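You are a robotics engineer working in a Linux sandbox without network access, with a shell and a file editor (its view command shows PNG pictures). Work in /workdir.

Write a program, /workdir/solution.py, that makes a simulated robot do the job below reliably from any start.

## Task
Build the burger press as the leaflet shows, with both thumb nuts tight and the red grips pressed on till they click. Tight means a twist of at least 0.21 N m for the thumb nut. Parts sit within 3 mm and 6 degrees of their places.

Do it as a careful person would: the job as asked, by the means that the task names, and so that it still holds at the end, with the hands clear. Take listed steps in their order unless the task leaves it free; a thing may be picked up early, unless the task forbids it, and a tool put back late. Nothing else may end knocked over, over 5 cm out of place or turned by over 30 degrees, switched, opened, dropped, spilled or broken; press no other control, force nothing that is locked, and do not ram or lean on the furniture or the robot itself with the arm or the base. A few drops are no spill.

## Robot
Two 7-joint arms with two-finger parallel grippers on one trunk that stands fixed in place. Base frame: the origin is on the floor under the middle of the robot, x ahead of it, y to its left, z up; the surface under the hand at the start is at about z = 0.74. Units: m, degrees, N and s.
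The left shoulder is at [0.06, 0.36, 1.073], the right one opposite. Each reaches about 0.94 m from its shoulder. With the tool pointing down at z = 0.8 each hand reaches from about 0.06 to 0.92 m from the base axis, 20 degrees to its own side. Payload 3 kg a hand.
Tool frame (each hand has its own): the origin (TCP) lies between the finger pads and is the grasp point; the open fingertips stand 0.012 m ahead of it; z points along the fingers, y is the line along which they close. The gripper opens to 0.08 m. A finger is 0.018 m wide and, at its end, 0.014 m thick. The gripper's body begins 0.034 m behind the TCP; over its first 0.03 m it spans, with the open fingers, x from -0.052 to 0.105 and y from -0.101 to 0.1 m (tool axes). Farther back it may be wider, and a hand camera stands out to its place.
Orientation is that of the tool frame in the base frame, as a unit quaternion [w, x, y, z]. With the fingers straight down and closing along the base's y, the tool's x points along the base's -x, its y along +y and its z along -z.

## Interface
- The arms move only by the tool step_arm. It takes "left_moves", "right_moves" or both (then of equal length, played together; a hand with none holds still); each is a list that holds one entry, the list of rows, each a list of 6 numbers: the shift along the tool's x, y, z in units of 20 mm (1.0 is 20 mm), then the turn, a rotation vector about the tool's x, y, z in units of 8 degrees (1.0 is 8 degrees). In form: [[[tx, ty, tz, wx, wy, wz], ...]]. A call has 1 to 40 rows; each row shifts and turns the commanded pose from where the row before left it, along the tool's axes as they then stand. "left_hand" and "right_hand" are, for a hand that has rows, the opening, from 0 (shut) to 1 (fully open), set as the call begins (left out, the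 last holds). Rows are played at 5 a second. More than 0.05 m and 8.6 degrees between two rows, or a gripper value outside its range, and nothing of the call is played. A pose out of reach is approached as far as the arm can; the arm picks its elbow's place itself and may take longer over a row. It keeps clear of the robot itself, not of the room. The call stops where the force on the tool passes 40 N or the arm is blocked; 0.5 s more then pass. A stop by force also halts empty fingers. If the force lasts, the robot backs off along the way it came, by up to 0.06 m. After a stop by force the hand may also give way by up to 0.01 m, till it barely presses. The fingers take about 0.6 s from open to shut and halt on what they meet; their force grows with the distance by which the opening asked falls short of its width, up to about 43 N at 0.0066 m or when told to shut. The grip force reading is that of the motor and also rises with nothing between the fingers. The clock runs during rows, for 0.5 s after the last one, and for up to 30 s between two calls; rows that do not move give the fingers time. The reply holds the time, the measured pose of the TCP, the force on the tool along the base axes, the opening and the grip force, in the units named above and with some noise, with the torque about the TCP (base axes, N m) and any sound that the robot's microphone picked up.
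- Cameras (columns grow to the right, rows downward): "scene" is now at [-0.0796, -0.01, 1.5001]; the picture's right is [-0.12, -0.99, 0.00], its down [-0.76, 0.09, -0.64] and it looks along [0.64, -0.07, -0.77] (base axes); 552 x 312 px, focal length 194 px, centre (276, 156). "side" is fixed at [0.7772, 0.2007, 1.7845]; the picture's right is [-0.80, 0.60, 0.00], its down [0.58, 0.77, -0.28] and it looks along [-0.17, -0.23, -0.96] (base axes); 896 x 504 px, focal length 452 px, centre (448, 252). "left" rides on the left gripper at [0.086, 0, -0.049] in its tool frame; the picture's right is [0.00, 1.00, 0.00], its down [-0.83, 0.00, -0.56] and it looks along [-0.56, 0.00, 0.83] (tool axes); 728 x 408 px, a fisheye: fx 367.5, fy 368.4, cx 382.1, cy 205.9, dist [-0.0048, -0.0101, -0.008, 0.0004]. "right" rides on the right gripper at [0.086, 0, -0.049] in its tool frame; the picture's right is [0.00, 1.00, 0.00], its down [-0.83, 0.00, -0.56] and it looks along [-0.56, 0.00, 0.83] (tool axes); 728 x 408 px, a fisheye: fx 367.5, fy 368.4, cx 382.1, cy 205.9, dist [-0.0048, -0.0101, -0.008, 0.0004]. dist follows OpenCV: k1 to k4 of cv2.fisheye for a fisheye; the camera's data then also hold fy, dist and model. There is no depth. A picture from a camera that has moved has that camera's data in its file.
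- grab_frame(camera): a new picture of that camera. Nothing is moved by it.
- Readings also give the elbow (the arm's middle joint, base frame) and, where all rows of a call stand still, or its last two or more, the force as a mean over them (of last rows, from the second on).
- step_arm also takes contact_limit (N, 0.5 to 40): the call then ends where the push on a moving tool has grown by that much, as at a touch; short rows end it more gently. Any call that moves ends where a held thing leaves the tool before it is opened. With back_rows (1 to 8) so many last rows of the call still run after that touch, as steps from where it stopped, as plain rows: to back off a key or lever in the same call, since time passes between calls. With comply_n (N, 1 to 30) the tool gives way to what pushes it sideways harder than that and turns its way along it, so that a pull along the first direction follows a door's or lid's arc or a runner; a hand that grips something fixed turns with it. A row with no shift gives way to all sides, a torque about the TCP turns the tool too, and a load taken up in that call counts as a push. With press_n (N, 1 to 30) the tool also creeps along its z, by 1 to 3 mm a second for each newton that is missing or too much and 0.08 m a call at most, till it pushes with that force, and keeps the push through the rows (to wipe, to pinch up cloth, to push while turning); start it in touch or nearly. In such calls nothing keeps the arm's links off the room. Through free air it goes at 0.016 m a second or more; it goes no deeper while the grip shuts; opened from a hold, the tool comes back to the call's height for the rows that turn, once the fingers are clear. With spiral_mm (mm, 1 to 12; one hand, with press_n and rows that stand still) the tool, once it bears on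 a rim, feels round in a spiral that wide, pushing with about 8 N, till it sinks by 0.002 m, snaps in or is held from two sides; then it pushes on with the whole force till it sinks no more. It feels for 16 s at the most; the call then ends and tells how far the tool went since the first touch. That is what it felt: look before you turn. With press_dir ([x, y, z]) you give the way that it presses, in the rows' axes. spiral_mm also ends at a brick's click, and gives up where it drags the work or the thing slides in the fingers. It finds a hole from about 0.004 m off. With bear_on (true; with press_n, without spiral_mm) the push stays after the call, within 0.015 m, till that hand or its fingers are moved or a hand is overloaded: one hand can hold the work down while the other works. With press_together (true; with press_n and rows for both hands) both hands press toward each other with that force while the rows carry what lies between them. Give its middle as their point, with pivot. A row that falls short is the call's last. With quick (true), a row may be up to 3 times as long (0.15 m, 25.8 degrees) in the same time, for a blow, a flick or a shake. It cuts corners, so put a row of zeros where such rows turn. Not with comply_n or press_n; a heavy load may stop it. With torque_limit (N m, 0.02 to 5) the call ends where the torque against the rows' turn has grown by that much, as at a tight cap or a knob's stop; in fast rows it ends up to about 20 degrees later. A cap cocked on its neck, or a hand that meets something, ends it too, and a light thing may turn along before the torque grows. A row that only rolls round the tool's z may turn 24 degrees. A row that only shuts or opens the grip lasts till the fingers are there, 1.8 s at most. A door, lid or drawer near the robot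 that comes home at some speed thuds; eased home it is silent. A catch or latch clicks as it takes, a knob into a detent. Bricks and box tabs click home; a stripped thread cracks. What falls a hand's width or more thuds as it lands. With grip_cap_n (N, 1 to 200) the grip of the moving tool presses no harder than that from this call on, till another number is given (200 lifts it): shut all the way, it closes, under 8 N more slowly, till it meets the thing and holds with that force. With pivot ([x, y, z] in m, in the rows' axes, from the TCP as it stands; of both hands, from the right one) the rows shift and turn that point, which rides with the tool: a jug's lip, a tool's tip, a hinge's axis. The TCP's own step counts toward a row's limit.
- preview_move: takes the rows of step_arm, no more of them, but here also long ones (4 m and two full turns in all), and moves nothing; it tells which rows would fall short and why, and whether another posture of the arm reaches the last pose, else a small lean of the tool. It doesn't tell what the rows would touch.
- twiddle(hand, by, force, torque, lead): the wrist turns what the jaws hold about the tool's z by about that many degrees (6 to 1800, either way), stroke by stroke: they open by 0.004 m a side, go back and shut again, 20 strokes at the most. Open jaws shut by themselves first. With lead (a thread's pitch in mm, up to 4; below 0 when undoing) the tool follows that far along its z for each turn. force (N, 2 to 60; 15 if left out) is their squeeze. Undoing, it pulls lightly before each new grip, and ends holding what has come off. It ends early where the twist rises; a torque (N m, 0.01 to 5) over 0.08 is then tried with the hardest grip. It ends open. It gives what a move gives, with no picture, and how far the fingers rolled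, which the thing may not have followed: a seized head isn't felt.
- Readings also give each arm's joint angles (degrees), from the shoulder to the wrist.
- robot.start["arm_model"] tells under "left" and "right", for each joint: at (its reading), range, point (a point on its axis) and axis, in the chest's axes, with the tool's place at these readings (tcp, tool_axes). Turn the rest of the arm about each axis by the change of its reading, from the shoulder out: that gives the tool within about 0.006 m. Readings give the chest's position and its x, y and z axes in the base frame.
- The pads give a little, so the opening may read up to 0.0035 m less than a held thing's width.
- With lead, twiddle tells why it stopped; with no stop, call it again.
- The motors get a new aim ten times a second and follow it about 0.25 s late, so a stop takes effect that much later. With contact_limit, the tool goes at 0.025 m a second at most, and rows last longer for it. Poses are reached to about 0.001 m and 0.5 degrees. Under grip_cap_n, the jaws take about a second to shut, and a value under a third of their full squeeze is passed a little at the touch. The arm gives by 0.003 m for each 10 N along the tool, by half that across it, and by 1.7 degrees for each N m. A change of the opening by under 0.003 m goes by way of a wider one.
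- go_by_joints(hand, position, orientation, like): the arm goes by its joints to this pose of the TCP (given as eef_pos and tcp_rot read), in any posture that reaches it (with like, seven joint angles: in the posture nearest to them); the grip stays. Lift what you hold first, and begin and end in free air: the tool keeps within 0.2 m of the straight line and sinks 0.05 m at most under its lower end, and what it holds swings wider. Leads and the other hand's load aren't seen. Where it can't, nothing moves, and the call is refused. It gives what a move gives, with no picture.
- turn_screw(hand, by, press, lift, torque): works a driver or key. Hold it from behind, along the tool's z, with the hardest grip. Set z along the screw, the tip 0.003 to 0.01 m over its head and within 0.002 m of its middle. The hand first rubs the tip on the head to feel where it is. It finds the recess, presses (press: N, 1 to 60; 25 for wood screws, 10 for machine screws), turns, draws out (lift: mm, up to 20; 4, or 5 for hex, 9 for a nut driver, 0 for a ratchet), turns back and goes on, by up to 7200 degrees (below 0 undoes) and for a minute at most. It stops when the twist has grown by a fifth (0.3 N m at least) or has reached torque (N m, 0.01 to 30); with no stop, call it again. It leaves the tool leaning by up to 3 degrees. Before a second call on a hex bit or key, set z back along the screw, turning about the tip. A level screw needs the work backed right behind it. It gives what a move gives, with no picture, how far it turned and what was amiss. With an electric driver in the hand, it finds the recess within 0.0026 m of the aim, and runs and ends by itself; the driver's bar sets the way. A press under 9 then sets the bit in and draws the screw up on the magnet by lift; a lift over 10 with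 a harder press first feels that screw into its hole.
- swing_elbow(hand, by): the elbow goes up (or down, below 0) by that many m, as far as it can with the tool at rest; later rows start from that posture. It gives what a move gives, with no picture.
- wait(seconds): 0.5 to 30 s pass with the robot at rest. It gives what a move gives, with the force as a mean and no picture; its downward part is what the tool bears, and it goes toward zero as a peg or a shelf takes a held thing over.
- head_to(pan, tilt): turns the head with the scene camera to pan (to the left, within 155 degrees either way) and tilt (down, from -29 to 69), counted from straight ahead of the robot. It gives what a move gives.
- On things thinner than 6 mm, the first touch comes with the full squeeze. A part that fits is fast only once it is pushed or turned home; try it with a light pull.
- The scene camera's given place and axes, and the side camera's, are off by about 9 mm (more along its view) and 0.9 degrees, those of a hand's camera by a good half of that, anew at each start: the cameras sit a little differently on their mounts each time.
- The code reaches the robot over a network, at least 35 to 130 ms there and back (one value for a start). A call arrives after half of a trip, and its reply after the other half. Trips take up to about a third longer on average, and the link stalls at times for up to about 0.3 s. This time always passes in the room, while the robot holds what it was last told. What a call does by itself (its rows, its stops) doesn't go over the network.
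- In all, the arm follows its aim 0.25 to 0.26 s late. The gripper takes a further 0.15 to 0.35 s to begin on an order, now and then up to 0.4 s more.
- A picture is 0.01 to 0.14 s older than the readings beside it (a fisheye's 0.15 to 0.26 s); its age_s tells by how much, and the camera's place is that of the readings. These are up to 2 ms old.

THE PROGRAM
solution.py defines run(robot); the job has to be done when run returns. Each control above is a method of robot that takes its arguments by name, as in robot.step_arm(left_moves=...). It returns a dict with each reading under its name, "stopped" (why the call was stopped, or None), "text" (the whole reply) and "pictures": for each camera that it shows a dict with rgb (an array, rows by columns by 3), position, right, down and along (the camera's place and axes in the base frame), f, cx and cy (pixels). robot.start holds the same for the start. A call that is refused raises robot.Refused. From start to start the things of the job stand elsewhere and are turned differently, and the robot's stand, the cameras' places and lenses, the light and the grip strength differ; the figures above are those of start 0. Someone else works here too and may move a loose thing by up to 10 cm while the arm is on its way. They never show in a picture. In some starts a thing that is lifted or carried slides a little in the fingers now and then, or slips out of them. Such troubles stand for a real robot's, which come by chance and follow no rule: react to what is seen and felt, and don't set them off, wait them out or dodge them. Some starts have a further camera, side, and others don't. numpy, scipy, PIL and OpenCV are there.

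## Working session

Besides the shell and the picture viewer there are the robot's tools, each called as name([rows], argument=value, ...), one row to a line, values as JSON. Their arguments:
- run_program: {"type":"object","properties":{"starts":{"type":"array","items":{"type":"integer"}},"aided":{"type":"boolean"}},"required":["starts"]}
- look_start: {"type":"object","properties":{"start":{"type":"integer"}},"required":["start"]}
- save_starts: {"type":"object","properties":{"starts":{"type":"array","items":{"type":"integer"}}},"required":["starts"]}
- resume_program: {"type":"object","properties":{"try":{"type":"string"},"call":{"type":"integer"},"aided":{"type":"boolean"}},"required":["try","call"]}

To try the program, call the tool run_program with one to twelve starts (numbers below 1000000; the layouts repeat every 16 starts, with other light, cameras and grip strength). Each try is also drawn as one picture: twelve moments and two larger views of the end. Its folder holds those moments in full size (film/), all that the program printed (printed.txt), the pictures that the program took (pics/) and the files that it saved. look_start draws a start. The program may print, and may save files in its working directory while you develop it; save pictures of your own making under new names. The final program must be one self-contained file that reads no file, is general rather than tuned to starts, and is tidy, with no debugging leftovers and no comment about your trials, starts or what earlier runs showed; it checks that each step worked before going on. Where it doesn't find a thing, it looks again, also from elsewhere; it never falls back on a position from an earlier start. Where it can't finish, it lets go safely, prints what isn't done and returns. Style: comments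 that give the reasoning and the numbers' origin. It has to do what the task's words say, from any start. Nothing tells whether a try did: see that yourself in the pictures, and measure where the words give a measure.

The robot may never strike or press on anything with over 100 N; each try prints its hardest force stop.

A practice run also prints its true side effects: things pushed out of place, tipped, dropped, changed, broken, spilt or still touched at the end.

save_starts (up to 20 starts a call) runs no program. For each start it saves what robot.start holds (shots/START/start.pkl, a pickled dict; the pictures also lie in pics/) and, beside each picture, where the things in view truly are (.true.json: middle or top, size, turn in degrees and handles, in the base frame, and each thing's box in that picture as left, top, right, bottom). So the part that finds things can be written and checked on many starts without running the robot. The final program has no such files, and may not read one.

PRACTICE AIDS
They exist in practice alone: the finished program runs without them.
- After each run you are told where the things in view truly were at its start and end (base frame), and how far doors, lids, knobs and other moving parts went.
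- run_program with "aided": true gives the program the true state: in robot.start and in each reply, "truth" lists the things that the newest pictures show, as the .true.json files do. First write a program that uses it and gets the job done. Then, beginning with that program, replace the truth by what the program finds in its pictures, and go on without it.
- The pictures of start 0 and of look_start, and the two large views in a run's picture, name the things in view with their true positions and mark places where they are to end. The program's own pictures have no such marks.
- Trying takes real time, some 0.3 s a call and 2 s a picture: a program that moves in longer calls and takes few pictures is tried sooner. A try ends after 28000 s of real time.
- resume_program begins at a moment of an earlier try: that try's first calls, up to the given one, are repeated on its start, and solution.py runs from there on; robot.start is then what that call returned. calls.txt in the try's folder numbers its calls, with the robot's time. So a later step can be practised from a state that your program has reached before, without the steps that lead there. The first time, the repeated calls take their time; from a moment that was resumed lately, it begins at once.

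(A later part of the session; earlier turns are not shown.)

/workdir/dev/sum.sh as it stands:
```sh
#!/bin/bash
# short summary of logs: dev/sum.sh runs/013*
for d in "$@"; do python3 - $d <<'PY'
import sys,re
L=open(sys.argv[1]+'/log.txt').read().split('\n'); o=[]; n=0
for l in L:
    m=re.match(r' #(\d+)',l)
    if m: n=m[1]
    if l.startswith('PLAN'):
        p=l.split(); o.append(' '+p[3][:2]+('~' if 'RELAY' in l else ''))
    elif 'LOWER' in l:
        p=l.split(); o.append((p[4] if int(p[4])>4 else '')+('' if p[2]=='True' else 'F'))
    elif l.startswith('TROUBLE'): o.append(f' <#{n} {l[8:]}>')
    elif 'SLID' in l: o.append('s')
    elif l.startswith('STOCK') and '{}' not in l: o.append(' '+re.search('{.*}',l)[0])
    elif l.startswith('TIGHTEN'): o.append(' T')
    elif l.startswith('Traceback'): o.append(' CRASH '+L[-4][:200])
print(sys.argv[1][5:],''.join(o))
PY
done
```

run_program(starts=[56,57,58,59,60,61,62,63], aided=true)

```text
start 56: the program ran to its end; ended at 1277 s after 687 calls; force stops 0; side effects: press nut1 is still touched; picture: runs/014_start56/film.png
truly, at the start (base frame, m): press base middle [0.588, -0.27, 0.815], turned -90.0 degrees; mould disc middle [0.563, -0.07, 0.755], turned -90.0 degrees; mould ring middle [0.473, -0.066, 0.76], turned -120.0 degrees; plunger middle [0.756, -0.649, 0.796], turned -25.0 degrees; mould disc middle [0.655, -0.044, 0.755], turned 71.0 degrees; mould ring middle [0.772, 0.112, 0.77], turned -117.0 degrees; plunger middle [0.527, -0.652, 0.796], turned -86.0 degrees; mould disc middle [0.739, 0.023, 0.755], turned 107.0 degrees; mould ring middle [0.594, 0.144, 0.767], turned -66.0 degrees; plunger middle [0.652, -0.504, 0.796], turned 44.0 degrees; bridge bar middle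 [0.795, -0.257, 0.756], turned -88.0 degrees; spacer tube middle [0.68, -0.249, 0.785], turned -112.0 degrees; spacer tube middle [0.551, 0.009, 0.785], turned -153.0 degrees; palm grip middle [0.844, -0.495, 0.76], turned 83.0 degrees; palm grip middle [0.557, -0.573, 0.766], turned 39.0 degrees; palm grip middle [0.761, -0.57, 0.766], turned 151.0 degrees
truly, at the end (base frame, m): press base middle [0.588, -0.27, 0.815], turned -90.0 degrees; mould disc middle [0.588, -0.348, 0.774], turned -173.0 degrees; mould ring middle [0.588, -0.348, 0.789], turned -172.0 degrees; plunger middle [0.587, -0.27, 0.826], turned 66.0 degrees; mould disc middle [0.588, -0.27, 0.774], turned 1.0 degrees; mould ring middle [0.588, -0.193, 0.789], turned -137.0 degrees; plunger middle [0.588, -0.348, 0.826], turned 5.0 degrees; mould disc middle [0.588, -0.192, 0.774], turned 132.0 degrees; mould ring middle [0.587, -0.27, 0.789], turned -64.0 degrees; plunger middle [0.588, -0.193, 0.826], turned 92.0 degrees; bridge bar middle [0.588, -0.27, 0.845], turned -90.0 degrees; spacer tube middle [0.588, -0.145, 0.804], turned -110.0 degrees; spacer tube middle [0.588, -0.394, 0.804], turned 159.0 degrees; palm grip middle [0.844, -0.495, 0.76], turned 83.0 degrees; palm grip middle [0.557, -0.573, 0.766], turned 39.0 degrees; palm grip middle [0.761, -0.57, 0.766], turned 151.0 degrees
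Looking the table over again: the right hand met something on its way down.
Looking the table over again: the bar hasn't stayed in its place.
Looking the table over again: no bar is to be seen.
Looking the table over again: no bar is to be seen.
Looking the table over again: the nut hasn't stayed in its place.
Looking the table over again: the nut won't go into its place.
    ~~~^^^
  File "solution.py", line 1781, in empty_hands
    self.put_away(arm)
    ~~~~~~~~~~~~~^^^^^
  File "solution.py", line 1765, in put_away
    places = itertools.chain([[arm.source]] * rests(arm.source, bench.table), bench.resting_places(part))
                             ~~~~~~~~~~~~~~~^~~~~~~~~~~~~~~~~~~~~~~~~~~~~~~~
TypeError: can't multiply sequence by non-int of type 'numpy.bool'

start 57: the program ran to its end; ended at 1047 s after 599 calls; force stops 0; side effects: press nut0 is still touched; picture: runs/014_start57/film.png
truly, at the start (base frame, m): press base middle [0.588, 0.03, 0.815], turned -90.0 degrees; mould disc middle [0.701, 0.145, 0.755], turned 36.0 degrees; mould ring middle [0.473, 0.236, 0.76], turned 118.0 degrees; plunger middle [0.475, -0.014, 0.791], turned 122.0 degrees; mould disc middle [0.591, 0.25, 0.755], turned -34.0 degrees; mould ring middle [0.66, 0.379, 0.77], turned 176.0 degrees; plunger middle [0.64, -0.359, 0.796], turned 83.0 degrees; mould disc middle [0.743, 0.236, 0.755], turned -90.0 degrees; mould ring middle [0.674, 0.225, 0.77], turned -89.0 degrees; plunger middle [0.641, -0.271, 0.796], turned -79.0 degrees; bridge bar middle [0.785, 0.047, 0.756], turned 93.0 degrees; spacer tube middle [0.515, 0.401, 0.785], turned 146.0 degrees; spacer tube middle [0.661, -0.2, 0.785], turned 109.0 degrees; palm grip middle [0.726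, -0.211, 0.766], turned 147.0 degrees; palm grip middle [0.654, -0.151, 0.766], turned -18.0 degrees; palm grip middle [0.553, -0.186, 0.766], turned 22.0 degrees
truly, at the end (base frame, m): press base middle [0.588, 0.03, 0.815], turned -90.0 degrees; mould disc middle [0.588, 0.03, 0.774], turned 32.0 degrees; mould ring middle [0.588, 0.108, 0.789], turned 123.0 degrees; plunger middle [0.588, 0.108, 0.826], turned 72.0 degrees; mould disc middle [0.588, -0.048, 0.774], turned -13.0 degrees; mould ring middle [0.589, 0.031, 0.789], turned 157.0 degrees; plunger middle [0.589, 0.031, 0.826], turned 114.0 degrees; mould disc middle [0.588, 0.108, 0.774], turned -130.0 degrees; mould ring middle [0.587, -0.048, 0.789], turned -76.0 degrees; plunger middle [0.588, -0.048, 0.826], turned -57.0 degrees; bridge bar middle [0.589, 0.031, 0.857], turned 90.0 degrees; spacer tube middle [0.589, 0.155, 0.804], turned 127.0 degrees; spacer tube middle [0.589, -0.095, 0.804], turned 68.0 degrees; palm grip middle [0.726, -0.211, 0.766], turned 147.0 degrees; palm grip middle [0.654, -0.151, 0.766], turned -18.0 degrees; palm grip middle [0.553, -0.186, 0.766], turned 22.0 degrees
Looking the table over again: the bar hasn't stayed in its place.
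Looking the table over again: no bar is to be seen.
Looking the table over again: the nut hasn't stayed in its place.
Looking the table over again: the nut won't go into its place.
    ~~~^^^
  File "solution.py", line 1781, in empty_hands
    self.put_away(arm)
    ~~~~~~~~~~~~~^^^^^
  File "solution.py", line 1765, in put_away
    places = itertools.chain([[arm.source]] * rests(arm.source, bench.table), bench.resting_places(part))
                             ~~~~~~~~~~~~~~~^~~~~~~~~~~~~~~~~~~~~~~~~~~~~~~~
TypeError: can't multiply sequence by non-int of type 'numpy.bool'

start 58: the program ran to its end; ended at 1587 s after 719 calls; force stops 0; side effects: none; picture: runs/014_start58/film.png
truly, at the start (base frame, m): press base middle [0.638, -0.07, 0.815], turned -90.0 degrees; mould disc middle [0.551, 0.141, 0.755], turned -135.0 degrees; mould ring middle [0.618, 0.24, 0.77], turned -90.0 degrees; plunger middle [0.619, -0.442, 0.796], turned 14.0 degrees; mould disc middle [0.716, 0.124, 0.755], turned -146.0 degrees; mould ring middle [0.613, 0.32, 0.77], turned 82.0 degrees; plunger middle [0.526, -0.093, 0.791], turned -104.0 degrees; mould disc middle [0.793, 0.136, 0.755], turned -90.0 degrees; mould ring middle [0.717, 0.215, 0.77], turned 159.0 degrees; plunger middle [0.829, -0.333, 0.796], turned 72.0 degrees; bridge bar middle [0.818, -0.07, 0.756], turned -89.0 degrees; spacer tube middle [0.88, -0.214, 0.775], turned 74.0 degrees; spacer tube middle [0.839, 0.226, 0.785], turned -30.0 degrees; palm grip middle [0.838, -0.437, 0.766], turned 111.0 degrees; palm grip middle [0.695, -0.32, 0.766], turned 160.0 degrees; palm grip middle [0.734, -0.442, 0.766], turned -92.0 degrees
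truly, at the end (base frame, m): press base middle [0.63, -0.074, 0.815], turned -94.0 degrees; mould disc middle [0.624, -0.152, 0.774], turned 117.0 degrees; mould ring middle [0.63, -0.075, 0.789], turned -119.0 degrees; plunger middle [0.636, 0.003, 0.826], turned 58.0 degrees; mould disc middle [0.636, 0.003, 0.774], turned -96.0 degrees; mould ring middle [0.636, 0.003, 0.789], turned 35.0 degrees; plunger middle [0.624, -0.152, 0.826], turned -72.0 degrees; mould disc middle [0.63, -0.074, 0.774], turned -95.0 degrees; mould ring middle [0.624, -0.152, 0.789], turned 137.0 degrees; plunger middle [0.631, -0.075, 0.826], turned 92.0 degrees; bridge bar middle [0.63, -0.074, 0.845], turned -94.0 degrees; spacer tube middle [0.62, -0.199, 0.804], turned 126.0 degrees; spacer tube middle [0.639, 0.051, 0.804], turned -80.0 degrees; palm grip middle [0.838, -0.437, 0.766], turned 111.0 degrees; palm grip middle [0.695, -0.32, 0.766], turned 160.0 degrees; palm grip middle [0.734, -0.442, 0.766], turned -92.0 degrees
Looking the table over again: a nut isn't fast yet.
Looking the table over again: a nut isn't fast yet.
Looking the table over again: a nut isn't fast yet.
Looking the table over again: a nut isn't fast yet.
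Looking the table over again: a nut isn't fast yet.
Looking the table over again: a nut isn't fast yet.
Looking the table over again: a nut isn't fast yet.
dev stop

start 59: the program ran to its end; ended at 647 s after 382 calls; force stops 0; side effects: press plunger2 is still touched; picture: runs/014_start59/film.png
truly, at the start (base frame, m): press base middle [0.514, -0.117, 0.811], turned -138.0 degrees; mould disc middle [0.576, 0.218, 0.755], turned -96.0 degrees; mould ring middle [0.522, 0.14, 0.76], turned -166.0 degrees; plunger middle [0.529, -0.378, 0.792], turned 176.0 degrees; mould disc middle [0.756, -0.095, 0.755], turned -80.0 degrees; mould ring middle [0.687, 0.238, 0.77], turned 87.0 degrees; plunger middle [0.711, -0.221, 0.796], turned -75.0 degrees; mould disc middle [0.633, 0.096, 0.755], turned 95.0 degrees; mould ring middle [0.802, 0.184, 0.77], turned -90.0 degrees; plunger middle [0.847, -0.463, 0.796], turned -171.0 degrees; bridge bar middle [0.818, -0.12, 0.756], turned -89.0 degrees; spacer tube middle [0.838, 0.267, 0.785], turned 139.0 degrees; spacer tube middle [0.819, 0.065, 0.785], turned 110.0 degrees; palm grip middle [0.828, -0.383, 0.766], turned -107.0 degrees; palm grip middle [0.516, -0.3, 0.756], turned -97.0 degrees; palm grip middle [0.737, -0.396, 0.766], turned -18.0 degrees
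truly, at the end (base frame, m): press base middle [0.515, -0.117, 0.811], turned -138.0 degrees; mould disc middle [0.574, -0.065, 0.774], turned -83.0 degrees; mould ring middle [0.457, -0.17, 0.782], turned 151.0 degrees; plunger middle [0.455, -0.17, 0.819], turned -152.0 degrees; mould disc middle [0.516, -0.116, 0.77], turned -17.0 degrees; mould ring middle [0.573, -0.065, 0.788], turned 82.0 degrees; plunger middle [0.514, -0.117, 0.822], turned -101.0 degrees; mould disc middle [0.458, -0.169, 0.767], turned 64.0 degrees; mould ring middle [0.515, -0.117, 0.785], turned -126.0 degrees; plunger middle [0.453, -0.173, 0.962], turned -78.0 degrees; bridge bar middle [0.818, -0.12, 0.756], turned -89.0 degrees; spacer tube middle [0.838, 0.267, 0.785], turned 139.0 degrees; spacer tube middle [0.819, 0.065, 0.785], turned 110.0 degrees; palm grip middle [0.828, -0.383, 0.766], turned -107.0 degrees; palm grip middle [0.516, -0.3, 0.756], turned -97.0 degrees; palm grip middle [0.737, -0.396, 0.766], turned -18.0 degrees
Looking the table over again: the ring hasn't stayed in its place.
Looking the table over again: the plunger hasn't stayed in its place.
Looking the table over again: the plunger hasn't stayed in its place.
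Looking the table over again: the plunger won't go into its place.
    ~~~^^^
  File "solution.py", line 1781, in empty_hands
    self.put_away(arm)
    ~~~~~~~~~~~~~^^^^^
  File "solution.py", line 1765, in put_away
    places = itertools.chain([[arm.source]] * rests(arm.source, bench.table), bench.resting_places(part))
                             ~~~~~~~~~~~~~~~^~~~~~~~~~~~~~~~~~~~~~~~~~~~~~~~
TypeError: can't multiply sequence by non-int of type 'numpy.bool'

start 60: the program ran to its end; ended at 2251 s after 820 calls; force stops 0; side effects: none; picture: runs/014_start60/film.png
truly, at the start (base frame, m): press base middle [0.688, -0.07, 0.815], turned -90.0 degrees; mould disc middle [0.53, -0.123, 0.746], turned -171.0 degrees; mould ring middle [0.793, 0.045, 0.77], turned -51.0 degrees; plunger middle [0.614, -0.445, 0.796], turned -123.0 degrees; mould disc middle [0.529, 0.012, 0.746], turned 80.0 degrees; mould ring middle [0.568, 0.154, 0.76], turned -136.0 degrees; plunger middle [0.68, -0.268, 0.796], turned -62.0 degrees; mould disc middle [0.691, 0.132, 0.755], turned 61.0 degrees; mould ring middle [0.822, 0.296, 0.77], turned 47.0 degrees; plunger middle [0.864, -0.362, 0.796], turned 93.0 degrees; bridge bar middle [0.868, -0.07, 0.756], turned -89.0 degrees; spacer tube middle [0.821, -0.183, 0.785], turned -59.0 degrees; spacer tube middle [0.805, -0.142, 0.785], turned 150.0 degrees; palm grip middle [0.573, -0.333, 0.756], turned 151.0 degrees; palm grip middle [0.733, -0.456, 0.766], turned 94.0 degrees; palm grip middle [0.739, -0.382, 0.766], turned -180.0 degrees
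truly, at the end (base frame, m): press base middle [0.684, -0.067, 0.815], turned -90.0 degrees; mould ring middle [0.684, -0.067, 0.789], turned -77.0 degrees; plunger middle [0.684, -0.068, 0.826], turned -75.0 degrees; mould disc middle [0.683, -0.144, 0.774], turned 57.0 degrees; mould ring middle [0.683, -0.145, 0.789], turned 155.0 degrees; plunger middle [0.683, -0.144, 0.826], turned -26.0 degrees; mould disc middle [0.684, 0.011, 0.774], turned 78.0 degrees; mould ring middle [0.684, 0.01, 0.789], turned 123.0 degrees; plunger middle [0.684, 0.01, 0.826], turned 164.0 degrees; bridge bar middle [0.684, -0.067, 0.845], turned -91.0 degrees; spacer tube middle [0.683, -0.192, 0.804], turned -85.0 degrees; spacer tube middle [0.685, 0.058, 0.804], turned 157.0 degrees; palm grip middle [0.573, -0.333, 0.756], turned 151.0 degrees; palm grip middle [0.733, -0.456, 0.766], turned 94.0 degrees; palm grip middle [0.739, -0.382, 0.766], turned -180.0 degrees; thumb nut middle [0.683, -0.192, 0.86], turned 158.0 degrees
Looking the table over again: a nut isn't fast yet.
Looking the table over again: the left hand met something on its way down.
Looking the table over again: the tube isn't where it was.
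Looking the table over again: the tube can't be got at.
Looking the table over again: no tube is to be seen.
Looking the table over again: no tube is to be seen.
Looking the table over again: the tube can't be got at.
dev stop

start 61: the program ran to its end; ended at 1301 s after 569 calls; force stops 0; side effects: none; picture: runs/014_start61/film.png
truly, at the start (base frame, m): press base middle [0.588, -0.12, 0.815], turned -90.0 degrees; mould disc middle [0.403, 0.004, 0.746], turned 128.0 degrees; mould ring middle [0.775, 0.252, 0.77], turned -82.0 degrees; plunger middle [0.562, -0.36, 0.796], turned -179.0 degrees; mould disc middle [0.631, 0.075, 0.755], turned -31.0 degrees; mould ring middle [0.66, 0.263, 0.77], turned 180.0 degrees; plunger middle [0.48, -0.128, 0.792], turned -1.0 degrees; mould disc middle [0.518, 0.271, 0.755], turned -69.0 degrees; mould ring middle [0.545, 0.105, 0.77], turned 103.0 degrees; plunger middle [0.476, -0.419, 0.787], turned -162.0 degrees; bridge bar middle [0.768, -0.12, 0.756], turned -89.0 degrees; spacer tube middle [0.741, 0.121, 0.785], turned 55.0 degrees; spacer tube middle [0.668, -0.085, 0.785], turned -162.0 degrees; palm grip middle [0.574, -0.488, 0.766], turned 133.0 degrees; palm grip middle [0.783, -0.466, 0.766], turned 101.0 degrees; palm grip middle [0.645, -0.479, 0.766], turned 118.0 degrees
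truly, at the end (base frame, m): press base middle [0.585, -0.118, 0.815], turned -91.0 degrees; mould disc middle [0.585, -0.196, 0.774], turned 97.0 degrees; mould ring middle [0.585, -0.119, 0.789], turned -82.0 degrees; plunger middle [0.586, -0.04, 0.826], turned -157.0 degrees; mould disc middle [0.585, -0.119, 0.774], turned -6.0 degrees; mould ring middle [0.586, -0.041, 0.789], turned 122.0 degrees; plunger middle [0.585, -0.196, 0.826], turned 39.0 degrees; mould ring middle [0.585, -0.196, 0.789], turned 96.0 degrees; plunger middle [0.586, -0.118, 0.826], turned -131.0 degrees; bridge bar middle [0.586, -0.119, 0.845], turned -91.0 degrees; spacer tube middle [0.587, 0.007, 0.804], turned 40.0 degrees; spacer tube middle [0.584, -0.244, 0.804], turned 100.0 degrees; palm grip middle [0.586, -0.118, 0.877], turned -152.0 degrees; palm grip middle [0.585, -0.196, 0.877], turned 121.0 degrees; palm grip middle [0.586, -0.04, 0.877], turned -144.0 degrees; thumb nut middle [0.584, -0.243, 0.86], turned 83.0 degrees
Looking the table over again: the disc isn't where it was.
The press is built.

start 62: the program ran to its end; ended at 1372 s after 587 calls; force stops 0; side effects: press grip1 is still touched; picture: runs/014_start62/film.png
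truly, at the start (base frame, m): press base middle [0.53, -0.18, 0.815], turned -64.0 degrees; mould disc middle [0.648, 0.084, 0.755], turned 142.0 degrees; mould ring middle [0.568, 0.14, 0.77], turned -90.0 degrees; plunger middle [0.563, -0.375, 0.796], turned -90.0 degrees; mould disc middle [0.486, 0.08, 0.752], turned -162.0 degrees; mould ring middle [0.596, 0.223, 0.77], turned -163.0 degrees; plunger middle [0.567, -0.507, 0.796], turned -64.0 degrees; mould disc middle [0.743, 0.036, 0.755], turned -90.0 degrees; mould ring middle [0.783, 0.203, 0.77], turned 0.0 degrees; plunger middle [0.829, -0.455, 0.791], turned 82.0 degrees; bridge bar middle [0.768, -0.17, 0.756], turned -89.0 degrees; spacer tube middle [0.513, 0.017, 0.785], turned -83.0 degrees; spacer tube middle [0.701, -0.078, 0.785], turned 8.0 degrees; palm grip middle [0.468, -0.445, 0.756], turned -132.0 degrees; palm grip middle [0.826, -0.388, 0.756], turned -30.0 degrees; palm grip middle [0.691, -0.2, 0.766], turned -148.0 degrees
truly, at the end (base frame, m): press base middle [0.529, -0.18, 0.815], turned -64.0 degrees; mould disc middle [0.563, -0.25, 0.774], turned 94.0 degrees; mould ring middle [0.563, -0.25, 0.789], turned -134.0 degrees; plunger middle [0.563, -0.25, 0.826], turned -76.0 degrees; mould disc middle [0.529, -0.18, 0.774], turned 103.0 degrees; mould ring middle [0.529, -0.181, 0.789], turned 173.0 degrees; plunger middle [0.495, -0.111, 0.826], turned 13.0 degrees; mould disc middle [0.495, -0.11, 0.774], turned 0.0 degrees; mould ring middle [0.496, -0.111, 0.789], turned -17.0 degrees; plunger middle [0.529, -0.18, 0.826], turned 169.0 degrees; bridge bar middle [0.53, -0.181, 0.845], turned -64.0 degrees; spacer tube middle [0.584, -0.293, 0.804], turned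 -122.0 degrees; spacer tube middle [0.475, -0.068, 0.804], turned -1.0 degrees; palm grip middle [0.563, -0.25, 0.877], turned -51.0 degrees; palm grip middle [0.531, -0.178, 0.919], turned 2.0 degrees; palm grip middle [0.495, -0.111, 0.877], turned -125.0 degrees
Looking the table over again: the plunger hasn't stayed in its place.
Looking the table over again: the nut hasn't stayed in its place.
Looking the table over again: the grip won't go into its place.
    ~~~^^^
  File "solution.py", line 1781, in empty_hands
    self.put_away(arm)
    ~~~~~~~~~~~~~^^^^^
  File "solution.py", line 1765, in put_away
    places = itertools.chain([[arm.source]] * rests(arm.source, bench.table), bench.resting_places(part))
                             ~~~~~~~~~~~~~~~^~~~~~~~~~~~~~~~~~~~~~~~~~~~~~~~
TypeError: can't multiply sequence by non-int of type 'numpy.bool'

start 63: the program ran to its end; ended at 1500 s after 751 calls; force stops 0; side effects: none; picture: runs/014_start63/film.png
truly, at the start (base frame, m): press base middle [0.588, 0.03, 0.815], turned -90.0 degrees; mould disc middle [0.534, 0.282, 0.755], turned -1.0 degrees; mould ring middle [0.532, 0.389, 0.77], turned -5.0 degrees; plunger middle [0.563, -0.175, 0.796], turned -90.0 degrees; mould disc middle [0.642, 0.262, 0.755], turned -35.0 degrees; mould ring middle [0.692, 0.081, 0.77], turned -159.0 degrees; plunger middle [0.475, -0.054, 0.791], turned 35.0 degrees; mould disc middle [0.768, 0.276, 0.755], turned -81.0 degrees; mould ring middle [0.473, 0.171, 0.76], turned -23.0 degrees; plunger middle [0.765, -0.171, 0.796], turned -157.0 degrees; bridge bar middle [0.768, 0.03, 0.756], turned -89.0 degrees; spacer tube middle [0.482, 0.243, 0.775], turned -86.0 degrees; spacer tube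 middle [0.638, -0.216, 0.785], turned -149.0 degrees; palm grip middle [0.581, -0.319, 0.766], turned -145.0 degrees; palm grip middle [0.785, -0.289, 0.766], turned 2.0 degrees; palm grip middle [0.664, -0.278, 0.766], turned 111.0 degrees
truly, at the end (base frame, m): press base middle [0.588, 0.03, 0.815], turned -90.0 degrees; mould disc middle [0.588, 0.03, 0.774], turned 36.0 degrees; mould ring middle [0.588, 0.03, 0.789], turned -12.0 degrees; plunger middle [0.588, 0.03, 0.826], turned -77.0 degrees; mould disc middle [0.588, 0.108, 0.774], turned -37.0 degrees; mould ring middle [0.589, -0.049, 0.789], turned 174.0 degrees; plunger middle [0.588, 0.108, 0.826], turned 84.0 degrees; mould disc middle [0.588, -0.048, 0.774], turned -108.0 degrees; mould ring middle [0.588, 0.108, 0.789], turned -23.0 degrees; plunger middle [0.589, -0.048, 0.826], turned -129.0 degrees; bridge bar middle [0.589, 0.03, 0.851], turned -90.0 degrees; spacer tube middle [0.588, 0.155, 0.804], turned -110.0 degrees; spacer tube middle [0.588, -0.095, 0.804], turned 170.0 degrees; palm grip middle [0.581, -0.319, 0.766], turned -145.0 degrees; palm grip middle [0.785, -0.289, 0.766], turned 2.0 degrees; palm grip middle [0.664, -0.278, 0.766], turned 111.0 degrees
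Looking the table over again: the bar hasn't stayed in its place.
Looking the table over again: no bar is to be seen.
Looking the table over again: no bar is to be seen.
Looking the table over again: the tube can't be got at.
Looking the table over again: the tube isn't where it was.
Looking the table over again: no bar is to be seen.
Looking the table over again: the nut hasn't stayed in its place.
dev stop
```

```bash
cd /workdir; dev/sum.sh runs/014* | cut -c1-700; grep -h "SEATED.*False" runs/014*/log.txt | cut -c1-130
```

```text
014_start56  di di di ri ri ri pl pl pl tu tu ba <#332 the right hand met something on its way down> ba~ ba5 <#398 the bar hasn't stayed in its place> {'bar': 1} {'bar': 1} {'bar': 1} <#468 no bar is to be seen> {'bar': 1} {'bar': 1} {'bar': 1} <#536 no bar is to be seen> nu5 <#585 the nut hasn't stayed in its place> {'nut': 1} {'nut': 1} {'nut': 1} nu7F8F <#687 the nut won't go into its place> CRASH TypeError: can't multiply sequence by non-int of type 'numpy.bool' CRASH TypeError: can't multiply sequence by non-int of type 'numpy.bool'
014_start57  di di di ri ri ri pl pl pl7 tu tu ba~ ba7 <#377 the bar hasn't stayed in its place> {'bar': 1} {'bar': 1} {'bar': 1} <#447 no bar is to be seen> nu5 <#497 the nut hasn't stayed in its place> {'nut': 1} {'nut': 1} {'nut': 1} nu7F7F <#599 the nut won't go into its place> CRASH TypeError: can't multiply sequence by non-int of type 'numpy.bool' CRASH TypeError: can't multiply sequence by non-int of type 'numpy.bool'
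014_start58  di5 di di5 ri ri ri pl pl pl tu tu ba~ ba nu nu T <#451 a nut isn't fast yet> T <#495 a nut isn't fast yet> T <#539 a nut isn't fast yet> T <#583 a nut isn't fast yet> T <#627 a nut isn't fast yet> T <#671 a nut isn't fast yet> T <#717 a nut isn't fast yet>
014_start59  di di di5 ri <#132 the ring hasn't stayed in its place> ris ri pl <#240 the plunger hasn't stayed in its place> pl5 <#293 the plunger hasn't stayed in its place> {'plunger': 1} {'plunger': 1} {'plunger': 1} plFF <#382 the plunger won't go into its place> CRASH TypeError: can't multiply sequence by non-int of type 'numpy.bool' CRASH TypeError: can't multiply sequence by non-int of type 'numpy.bool'
014_start60  di di di ri ri ri pl pl pl tu tu ba~ ba~ ba5 nu nu T T <#486 a nut isn't fast yet> T <#518 the left hand met something on its way down> tu~ <#545 the tube isn't where it was> {'tube': 2} {'tube': 2} {'tube': 1} tu <#616 the tube can't be got at> {'tube': 2} {'tube': 2} {'tube': 2} <#684 no tube is to be seen> {'tube': 2} {'tube': 2} {'tube': 2} <#752 no tube is to be seen> {'tube': 2} {'tube': 2} tu <#820 the tube can't be got at>
014_start61  di <#24 the disc isn't where it was> di di di ris ri ri pl pl pl tu tu ba7 nu nu T T gr gr gr
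014_start62  di di di5 ri ri ri pl pl pl7 <#275 the plunger hasn't stayed in its place> tu tu ba nu nu <#436 the nut hasn't stayed in its place> T T grs6 grs grFF <#587 the grip won't go into its place> CRASH TypeError: can't multiply sequence by non-int of type 'numpy.bool' CRASH TypeError: can't multiply sequence by non-int of type 'numpy.bool'
014_start63  di di di ri ri ri pl pl pl tu tu ba5 <#353 the bar hasn't stayed in its place> {'bar': 1} {'bar': 1} {'bar': 1} <#423 no bar is to be seen> {'bar': 1} {'bar': 1} {'bar': 1} <#491 no bar is to be seen> {'bar': 1} {'bar': 1} {'bar': 1} tu <#559 the tube can't be got at> {'bar': 1} {'bar': 1} {'bar': 1} tu~ <#629 the tube isn't where it was> {'bar': 1} {'bar': 1} {'bar': 1} <#700 no bar is to be seen> nu5 <#749 the nut hasn't stayed in its place>
  SEATED v104 bar 0.0 False [4.1, -0.2, 4.1] agr 0.21 ERR [-0.5, 4.1, -7.9] tilt 4.4/0
  SEATED v118 plunger -0.078 False [-0.8, 0.3, 0.7] agr 0.32 ERR [-0.2, -0.3, 0.5] tilt 0.4/0
  SEATED v118 plunger 0.078 False [-2.0, -3.7, 0.8] agr 0.31 ERR [1.8, -0.5, 0.5] tilt 2.4/0
  SEATED v118 plunger 0.0 False [-0.1, 1.3, 1.0] agr 0.30 ERR [0.1, -0.3, 0.8] tilt 0.7/0
  SEATED v132 tube -0.125 False [0.9, 0.3, -5.4] agr 0.35 ERR [-0.5, -0.0, -5.4] tilt 0.4/0
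  SEATED v132 tube 0.125 False [-0.3, 0.3, -0.6] agr 0.29 ERR [-0.0, 0.5, -0.6] tilt 1.1/0
  SEATED v132 plunger -0.078 False [-0.3, 0.7, 0.3] agr 0.30 ERR [-0.6, -0.0, 0.1] tilt 0.1/0
  SEATED v132 plunger 0.078 False [-1.5, 1.1, 0.9] agr 0.30 ERR [-0.7, -0.2, 0.7] tilt 0.7/0
  SEATED v132 plunger 0.0 False [-1.3, -4.0, -0.2] agr 0.29 ERR [2.3, -0.6, -0.4] tilt 3.2/0
  SEATED v146 tube -0.125 False [1.2, 0.4, -3.4] agr 0.29 ERR [-0.4, -0.4, -3.4] tilt 1.4/0
  SEATED v146 tube 0.125 False [-0.3, 0.2, -3.6] agr 0.33 ERR [-0.0, 0.2, -3.7] tilt 0.7/0
  SEATED v146 plunger -0.078 False [-1.3, 1.1, -0.1] agr 0.30 ERR [-0.8, -0.4, -0.3] tilt 0.8/0
  SEATED v146 plunger 0.078 False [-2.5, -3.9, 0.4] agr 0.27 ERR [1.6, -0.6, 0.1] tilt 2.8/0
  SEATED v146 plunger 0.0 False [-0.9, -1.7, 0.3] agr 0.29 ERR [1.2, -0.4, 0.1] tilt 1.7/0
  SEATED v160 tube -0.125 False [0.4, 0.9, 0.2] agr 0.32 ERR [-0.5, -0.4, 0.2] tilt 0.3/0
  SEATED v160 plunger 0.078 False [-1.2, 0.2, 0.3] agr 0.32 ERR [-0.6, -0.3, 0.1] tilt 0.7/0
  SEATED v174 tube 0.125 False [0.0, 0.0, 0.6] agr 0.33 ERR [-0.1, 0.3, 0.6] tilt 0.3/0
  SEATED v174 plunger -0.078 False [-0.9, -0.9, 0.4] agr 0.31 ERR [0.4, -0.5, 0.2] tilt 0.9/0
  SEATED v174 tube -0.125 False [0.5, 0.4, 0.3] agr 0.29 ERR [-0.2, -0.4, 0.3] tilt 0.1/0
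  SEATED v174 plunger 0.078 False [-1.1, -0.1, 0.7] agr 0.33 ERR [-0.3, -0.2, 0.5] tilt 0.5/0
  SEATED v188 tube 0.125 False [0.0, -0.0, 0.6] agr 0.32 ERR [-0.1, 0.2, 0.6] tilt 0.2/0
  SEATED v188 plunger -0.078 False [-1.0, -0.6, 0.4] agr 0.30 ERR [0.1, -0.5, 0.2] tilt 0.9/0
  SEATED v188 tube -0.125 False [0.4, 0.3, -0.1] agr 0.29 ERR [-0.3, -0.3, -0.1] tilt 0.3/0
  SEATED v188 plunger 0.078 False [-0.8, -1.1, 0.5] agr 0.29 ERR [0.1, 0.0, 0.3] tilt 1.1/0
  SEATED v208 nut -0.125 False [-0.2, -0.0, 1.3] agr 0.29 
  SEATED v250 bar 0.0 False [-0.7, 0.1, 9.7] agr 0.52 ERR [-0.1, 0.3, -2.3] tilt 1.3/0
  SEATED v89 bar 0.0 False [-1.4, 1.5, 0.2] agr 0.42 ERR [-1.8, -1.3, -11.8] tilt 7.2/0
  SEATED v103 plunger -0.078 False [0.1, 0.3, 1.2] agr 0.31 ERR [0.3, 0.1, 1.0] tilt 0.6/0
  SEATED v103 plunger 0.0 False [1.8, -1.1, -0.3] agr 0.26 ERR [0.1, -0.2, -0.5] tilt 1.6/0
  SEATED v103 plunger 0.078 False [0.1, 0.1, 1.1] agr 0.30 ERR [0.4, 0.5, 0.9] tilt 0.3/0
  SEATED v117 tube -0.125 False [0.2, -0.8, 0.4] agr 0.31 ERR [-0.1, 0.3, 0.4] tilt 0.6/0
  SEATED v117 plunger 0.0 False [0.9, -0.6, 1.0] agr 0.28 ERR [0.1, 0.3, 0.8] tilt 0.3/0
  SEATED v117 plunger 0.078 False [0.3, -1.0, 1.1] agr 0.29 ERR [1.0, 0.7, 0.9] tilt 0.3/0
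  SEATED v131 tube -0.125 False [-0.1, -1.5, -1.8] agr 0.24 ERR [-0.3, 0.3, -1.8] tilt 2.0/0
  SEATED v131 plunger 0.0 False [0.9, -0.7, 0.5] agr 0.29 ERR [0.2, 0.3, 0.3] tilt 0.3/0
  SEATED v131 plunger 0.078 False [1.0, -1.8, 1.5] agr 0.26 ERR [1.4, 1.2, 1.3] tilt 0.7/0
  SEATED v151 nut -0.125 False [-1.3, -1.2, 1.6] agr 0.32 
  SEATED v165 bar 0.0 False [1.2, -2.6, 2.6] agr 0.42 ERR [0.8, 0.4, -9.5] tilt 8.0/1
  SEATED v179 bar 0.0 False [0.3, 0.7, 0.6] agr 0.30 ERR [-1.2, -0.5, -11.4] tilt 3.5/1
  SEATED v193 bar 0.0 False [-1.1, -2.2, 5.3] agr 0.30 ERR [0.4, -1.7, -6.8] tilt 9.8/1
  SEATED v38 ring -0.078 False [-0.0, -0.5, 2.1] agr 0.66 ERR [-0.3, -0.3, 0.5] tilt 3.2/3
  SEATED v70 plunger 0.0 False [-0.2, 0.1, 2.2] agr 0.45 ERR [0.1, 0.3, 0.5] tilt 2.5/3
  SEATED v84 ring -0.078 False [-0.1, -0.3, 2.4] agr 0.64 ERR [0.0, -0.3, -0.5] tilt 2.2/2
  SEATED v90 plunger -0.078 False [-1.3, 0.5, 2.9] agr 0.42 ERR [0.5, 0.3, 0.7] tilt 2.2/3
  SEATED v104 plunger 0.0 False [-0.0, 0.4, 2.7] agr 0.53 ERR [-0.4, -0.2, 0.2] tilt 2.4/3
  SEATED v126 plunger 0.0 False [-4.2, -6.1, 2.4] agr 0.18 ERR [3.0, -17.8, 1.9] tilt 6.7/0
  SEATED v126 plunger -0.078 False [-2.5, -2.1, -1.5] agr 0.21 ERR [1.2, -23.5, -1.8] tilt 2.7/0
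  SEATED v126 plunger 0.078 False [3.1, -1.5, 2.4] agr 0.19 ERR [0.5, -16.7, 2.1] tilt 3.9/0
  SEATED v126 tube -0.125 False [-2.7, 1.4, -0.5] agr 0.14 ERR [0.8, -21.0, -0.5] tilt 2.8/0
  SEATED v126 tube 0.125 False [-0.6, -4.6, 0.1] agr 0.36 ERR [4.1, -19.3, 0.1] tilt 1.8/0
  SEATED v126 nut 0.125 False [-1.0, 3.3, 7.7] agr 0.21 
  SEATED v141 plunger 0.0 False [-0.0, -5.1, -3.5] agr 0.25 ERR [1.7, -11.9, -3.9] tilt 4.4/0
  SEATED v141 plunger -0.078 False [1.8, -0.8, 1.8] agr 0.19 ERR [0.7, -14.4, 1.6] tilt 0.3/0
  SEATED v141 plunger 0.078 False [2.7, -4.8, -1.4] agr 0.20 ERR [3.8, -11.2, -1.6] tilt 1.1/0
  SEATED v141 tube -0.125 False [5.6, -3.5, 1.0] agr 0.24 ERR [-1.1, -11.4, 0.7] tilt 7.1/0
  SEATED v141 tube 0.125 False [1.6, -1.8, -0.0] agr 0.25 ERR [0.7, -12.8, -0.0] tilt 1.4/0
  SEATED v141 nut 0.125 False [-1.2, 0.1, 6.1] agr 0.18 
  SEATED v156 plunger 0.0 False [0.4, -3.5, 0.8] agr 0.21 ERR [2.2, -11.9, 0.6] tilt 1.9/0
  SEATED v156 plunger -0.078 False [3.0, -4.3, 0.7] agr 0.22 ERR [1.0, -12.7, 0.4] tilt 4.8/0
  SEATED v156 plunger 0.078 False [1.4, -2.7, -3.4] agr 0.27 ERR [2.1, -10.9, -3.6] tilt 1.9/0
  SEATED v156 nut 0.125 False [-1.1, 0.9, 5.3] agr 0.26 
  SEATED v170 plunger 0.0 False [2.3, 3.7, 2.8] agr 0.22 ERR [-2.6, -11.3, 2.6] tilt 2.3/0
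  SEATED v170 plunger -0.078 False [3.6, -1.8, -2.2] agr 0.22 ERR [-1.2, -12.0, -2.5] tilt 3.3/0
  SEATED v170 plunger 0.078 False [1.0, -0.9, 2.1] agr 0.25 ERR [0.8, -11.9, 1.9] tilt 0.8/0
  SEATED v170 nut 0.125 False [0.2, 0.3, 6.2] agr 0.19 
  SEATED v184 bar 0.0 False [2.8, -1.7, 6.8] agr 0.22 ERR [-10.4, -14.6, 11.2] tilt 15.8/0
  SEATED v184 plunger 0.0 False [0.9, -4.2, 3.2] agr 0.16 ERR [-5.2, -15.8, 7.9] tilt 8.7/0
  SEATED v184 plunger -0.078 False [-0.0, -3.0, -3.2] agr 0.22 ERR [-7.0, -17.8, -0.2] tilt 10.4/0
  SEATED v184 plunger 0.078 False [0.1, -2.3, 3.0] agr 0.13 ERR [-5.4, -14.8, 8.8] tilt 7.8/0
  SEATED v184 nut 0.125 False [-1.3, -1.0, 3.0] agr 0.17 
  SEATED v198 plunger 0.0 False [1.0, -5.3, -4.4] agr 0.26 ERR [1.9, -11.8, -4.7] tilt 3.4/0
  SEATED v198 plunger -0.078 False [2.4, 1.1, 0.9] agr 0.20 ERR [-0.3, -13.5, 0.7] tilt 1.7/0
  SEATED v198 plunger 0.078 False [-0.4, -0.8, -3.9] agr 0.25 ERR [1.8, -11.4, -4.2] tilt 3.1/0
  SEATED v198 nut 0.125 False [0.4, 0.1, 5.4] agr 0.22 
  SEATED v212 plunger 0.0 False [0.8, 2.0, 0.5] agr 0.15 ERR [-1.1, -11.8, 0.3] tilt 1.9/0
  SEATED v212 plunger -0.078 False [1.6, -0.7, -2.6] agr 0.18 ERR [-0.6, -13.6, -2.8] tilt 1.2/0
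  SEATED v212 plunger 0.078 False [-0.0, -0.4, -6.7] agr 0.23 ERR [1.8, -11.7, -6.9] tilt 2.3/0
  SEATED v212 nut 0.125 False [-0.3, 0.4, 5.2] agr 0.23 
  SEATED v226 plunger 0.0 False [1.9, 3.9, 2.7] agr 0.21 ERR [-2.6, -11.9, 2.4] tilt 2.4/0
  SEATED v226 plunger -0.078 False [-0.8, -0.2, 3.5] agr 0.15 ERR [-0.3, -14.9, 3.3] tilt 2.2/0
  SEATED v226 plunger 0.078 False [-3.9, -5.6, -0.9] agr 0.24 ERR [4.3, -13.8, -1.3] tilt 5.1/0
  SEATED v226 nut 0.125 False [-1.2, -0.1, 4.3] agr 0.18 
  SEATED v240 plunger 0.0 False [1.1, -2.7, -0.4] agr 0.30 ERR [-1.4, -11.8, -0.8] tilt 4.6/0
  SEATED v240 plunger -0.078 False [-4.7, 0.6, 4.5] agr 0.18 ERR [-2.1, -18.9, 4.3] tilt 2.0/0
  SEATED v240 plunger 0.078 False [0.9, -1.9, -0.2] agr 0.18 ERR [1.1, -11.6, -0.4] tilt 1.6/0
  SEATED v240 nut 0.125 False [3.1, 3.6, 4.5] agr 0.25 
  SEATED v254 plunger 0.0 False [1.5, 1.6, -0.3] agr 0.21 ERR [-3.8, -11.2, -0.5] tilt 1.5/0
  SEATED v254 plunger -0.078 False [2.0, 1.2, 2.4] agr 0.17 ERR [-2.1, -12.9, 2.2] tilt 0.3/0
  SEATED v254 plunger 0.078 False [0.1, -1.8, -4.1] agr 0.19 ERR [2.0, -11.7, -4.3] tilt 1.8/0
  SEATED v254 nut 0.125 False [1.9, 0.3, 5.3] agr 0.18 
  SEATED v268 plunger 0.0 False [1.8, 4.0, -0.2] agr 0.22 ERR [-5.1, -10.8, -0.4] tilt 0.6/0
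  SEATED v268 plunger -0.078 False [1.4, -0.2, 2.7] agr 0.15 ERR [-1.5, -13.4, 2.5] tilt 1.3/0
  SEATED v268 plunger 0.078 False [-0.7, 0.9, -4.6] agr 0.22 ERR [-0.5, -12.3, -4.8] tilt 2.1/0
  SEATED v268 nut 0.125 False [-0.6, -0.1, 3.0] agr 0.19 
  SEATED v282 plunger 0.0 False [-1.7, 1.4, 2.5] agr 0.21 ERR [-1.6, -13.3, 2.3] tilt 2.2/0
  SEATED v282 plunger -0.078 False [1.2, -5.2, 0.0] agr 0.25 ERR [1.2, -12.0, -0.4] tilt 5.2/0
  SEATED v282 plunger 0.078 False [0.3, 2.1, 2.1] agr 0.22 ERR [-1.1, -11.7, 1.9] tilt 2.2/0
  SEATED v282 nut 0.125 False [2.1, 2.0, 5.4] agr 0.19 
  SEATED v296 plunger 0.0 False [2.5, 3.9, 4.7] agr 0.19 ERR [-3.4, -11.8, 4.4] tilt 2.0/0
  SEATED v296 plunger -0.078 False [3.4, -1.9, 1.1] agr 0.26 ERR [0.2, -11.2, 0.9] tilt 1.9/0
  SEATED v296 plunger 0.078 False [1.4, 5.9, 2.7] agr 0.20 ERR [-3.0, -11.2, 2.4] tilt 3.9/0
  SEATED v296 nut 0.125 False [1.7, 1.0, 4.8] agr 0.16 
  SEATED v310 plunger 0.0 False [-1.6, 2.4, 5.1] agr 0.18 ERR [-2.8, -13.2, 4.9] tilt 2.1/0
  SEATED v310 plunger -0.078 False [-1.9, 2.2, 3.7] agr 0.15 ERR [-1.7, -14.8, 3.4] tilt 3.1/0
  SEATED v310 plunger 0.078 False [-0.4, -6.7, 2.5] agr 0.21 ERR [3.5, -12.1, 2.2] tilt 4.2/0
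  SEATED v310 nut 0.125 False [0.1, 1.4, 5.7] agr 0.16 
  SEATED v68 plunger 0.0 False [-0.7, 0.7, 2.2] agr 0.62 ERR [0.3, 0.8, 0.4] tilt 0.3/0
  SEATED v112 nut -0.125 False [-2.6, 1.8, 10.4] agr 0.56 
  SEATED v86 bar 0.0 False [-0.3, -0.7, 6.3] agr 0.74 ERR [-0.1, -0.1, 0.3] tilt 2.9/3
  SEATED v100 plunger 0.0 False [0.5, -3.1, 1.0] agr 0.32 ERR [1.9, 0.5, 0.7] tilt 1.9/0
  SEATED v100 plunger 0.078 False [0.2, 0.5, 1.9] agr 0.28 ERR [0.0, 0.3, 1.7] tilt 0.2/0
  SEATED v100 tube -0.125 False [-0.1, -1.0, -4.8] agr 0.36 ERR [-0.8, 0.3, -4.8] tilt 3.5/0
  SEATED v114 tube 0.125 False [0.4, -0.1, 0.7] agr 0.32 ERR [0.7, 0.8, 0.6] tilt 0.6/0
  SEATED v114 plunger 0.0 False [0.6, -0.7, 0.5] agr 0.30 ERR [0.7, 0.6, 0.3] tilt 0.5/0
  SEATED v114 plunger 0.078 False [-0.2, 0.6, 1.5] agr 0.25 ERR [0.1, 0.4, 1.3] tilt 0.8/0
  SEATED v114 tube -0.125 False [-0.1, -0.7, -4.1] agr 0.27 ERR [-0.9, 0.3, -4.1] tilt 3.3/0
  SEATED v128 tube 0.125 False [0.0, 0.2, 1.3] agr 0.29 ERR [0.7, 0.6, 1.3] tilt 1.1/0
  SEATED v128 plunger 0.0 False [0.6, -0.1, 0.3] agr 0.31 ERR [0.4, 0.6, 0.1] tilt 0.1/0
  SEATED v128 plunger 0.078 False [3.0, -4.4, 2.0] agr 0.22 ERR [2.5, 2.1, 1.7] tilt 3.0/0
  SEATED v128 tube -0.125 False [-0.1, -0.8, -5.2] agr 0.25 ERR [-0.8, 0.3, -5.2] tilt 3.4/0
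  SEATED v142 plunger 0.0 False [1.0, 1.1, 0.6] agr 0.32 ERR [-0.0, 0.5, 0.4] tilt 0.8/0
  SEATED v142 plunger 0.078 False [0.5, 0.3, 0.8] agr 0.27 ERR [0.1, 0.8, 0.6] tilt 0.4/0
  SEATED v142 tube -0.125 False [0.8, 1.3, 0.0] agr 0.25 ERR [1.9, -0.5, -0.1] tilt 4.9/0
  SEATED v156 plunger 0.0 False [0.9, 0.9, 0.7] agr 0.32 ERR [0.1, 0.7, 0.5] tilt 0.7/0
  SEATED v156 plunger 0.078 False [2.3, -4.2, 1.7] agr 0.23 ERR [2.5, 1.9, 1.4] tilt 2.9/0
  SEATED v156 tube -0.125 False [-0.5, -1.0, -2.5] agr 0.28 ERR [-0.6, 0.3, -2.6] tilt 3.8/0
  SEATED v170 tube 0.125 False [-0.0, -0.0, 0.3] agr 0.30 ERR [0.8, 0.2, 0.3] tilt 0.7/0
  SEATED v170 plunger 0.0 False [1.1, 0.1, -0.0] agr 0.31 ERR [0.4, 0.7, -0.2] tilt 0.5/0
  SEATED v170 plunger 0.078 False [2.1, -4.5, 1.9] agr 0.23 ERR [2.8, 1.8, 1.6] tilt 2.8/0
  SEATED v170 tube -0.125 False [-0.3, -0.9, -2.6] agr 0.21 ERR [-0.6, 0.3, -2.7] tilt 3.7/0
  SEATED v184 plunger -0.078 False [-0.2, -1.3, -0.5] agr 0.32 ERR [0.3, -0.2, -0.7] tilt 0.3/0
  SEATED v184 tube 0.125 False [0.4, 0.3, 0.0] agr 0.32 ERR [0.6, 0.4, 0.0] tilt 1.0/0
  SEATED v184 plunger 0.0 False [-1.6, 4.6, 1.0] agr 0.29 ERR [-1.6, -0.8, 0.7] tilt 3.5/0
  SEATED v184 plunger 0.078 False [0.1, -1.0, 1.0] agr 0.24 ERR [0.6, 0.3, 0.8] tilt 1.0/0
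  SEATED v184 tube -0.125 False [-0.2, -0.6, -3.8] agr 0.25 ERR [0.3, 0.1, -3.8] tilt 1.3/0
  SEATED v198 tube 0.125 False [0.1, 0.2, -1.7] agr 0.29 ERR [0.5, 0.1, -1.7] tilt 0.6/0
  SEATED v198 plunger 0.0 False [1.0, -2.3, 1.3] agr 0.30 ERR [1.5, 0.5, 1.1] tilt 1.5/0
  SEATED v198 plunger 0.078 False [3.0, -4.7, 1.5] agr 0.25 ERR [2.4, 1.9, 1.3] tilt 3.5/0
  SEATED v198 tube -0.125 False [-0.1, -0.7, -5.9] agr 0.23 ERR [0.5, 0.1, -5.9] tilt 0.9/0
  SEATED v212 plunger 0.078 False [2.4, -4.2, 2.5] agr 0.26 ERR [2.3, 2.0, 2.3] tilt 2.8/0
  SEATED v212 tube -0.125 False [-0.1, -0.7, -4.6] agr 0.22 ERR [-1.1, 0.3, -4.6] tilt 3.6/0
  SEATED v226 plunger 0.0 False [0.4, 0.4, 0.2] agr 0.32 ERR [0.1, 0.4, 0.0] tilt 0.2/0
  SEATED v226 plunger 0.078 False [0.3, 1.1, 0.9] agr 0.27 ERR [-0.0, 0.6, 0.7] tilt 0.8/0
  SEATED v226 tube -0.125 False [0.4, -0.2, -3.4] agr 0.24 ERR [0.4, 0.3, -3.4] tilt 0.4/0
  SEATED v240 plunger -0.078 False [-0.9, -3.2, 0.4] agr 0.33 ERR [1.3, -0.6, 0.2] tilt 1.5/0
  SEATED v240 plunger 0.0 False [1.8, -2.8, 0.5] agr 0.29 ERR [1.6, 1.1, 0.3] tilt 2.0/0
  SEATED v240 plunger 0.078 False [-2.4, 3.4, 1.8] agr 0.23 ERR [-1.2, -0.5, 1.5] tilt 3.3/0
  SEATED v240 tube -0.125 False [0.1, -0.6, -6.2] agr 0.23 ERR [0.3, 0.0, -6.2] tilt 1.0/0
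  SEATED v254 plunger 0.0 False [0.3, -0.0, 0.4] agr 0.31 ERR [0.3, 0.3, 0.2] tilt 0.1/0
  SEATED v254 plunger 0.078 False [3.0, -4.4, 1.9] agr 0.24 ERR [2.6, 2.3, 1.7] tilt 2.9/0
  SEATED v254 tube -0.125 False [-0.2, -0.8, -5.4] agr 0.15 ERR [0.3, -0.0, -5.4] tilt 1.2/0
  SEATED v269 plunger 0.0 False [1.8, -1.1, 1.1] agr 0.30 ERR [0.8, 0.2, 0.9] tilt 2.0/0
  SEATED v269 plunger 0.078 False [0.4, 0.5, 1.3] agr 0.29 ERR [0.0, 0.4, 1.1] tilt 0.3/0
  SEATED v269 tube -0.125 False [0.3, -1.1, -4.5] agr 0.33 ERR [-1.0, 0.4, -4.6] tilt 3.9/0
  SEATED v283 tube 0.125 False [0.3, -0.4, 0.8] agr 0.31 ERR [0.7, 0.7, 0.8] tilt 0.6/0
  SEATED v283 plunger 0.0 False [0.7, -0.1, 0.5] agr 0.31 ERR [0.2, 0.6, 0.3] tilt 0.3/0
  SEATED v283 plunger 0.078 False [0.2, 0.4, 1.1] agr 0.26 ERR [0.0, 0.3, 0.9] tilt 0.4/0
  SEATED v283 tube -0.125 False [0.3, -0.9, -4.2] agr 0.26 ERR [-1.1, 0.4, -4.3] tilt 3.7/0
  SEATED v297 tube 0.125 False [0.1, -0.2, 1.2] agr 0.29 ERR [0.7, 0.6, 1.2] tilt 0.9/0
  SEATED v297 plunger 0.0 False [0.7, -0.2, 0.5] agr 0.32 ERR [0.4, 0.6, 0.3] tilt 0.3/0
  SEATED v297 plunger 0.078 False [2.5, -4.3, 1.9] agr 0.25 ERR [2.3, 1.8, 1.6] tilt 2.9/0
  SEATED v297 tube -0.125 False [0.2, -0.8, -4.8] agr 0.24 ERR [-1.1, 0.5, -4.8] tilt 3.5/0
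  SEATED v317 nut 0.125 False [-1.0, -1.9, 1.9] agr 0.26 
```

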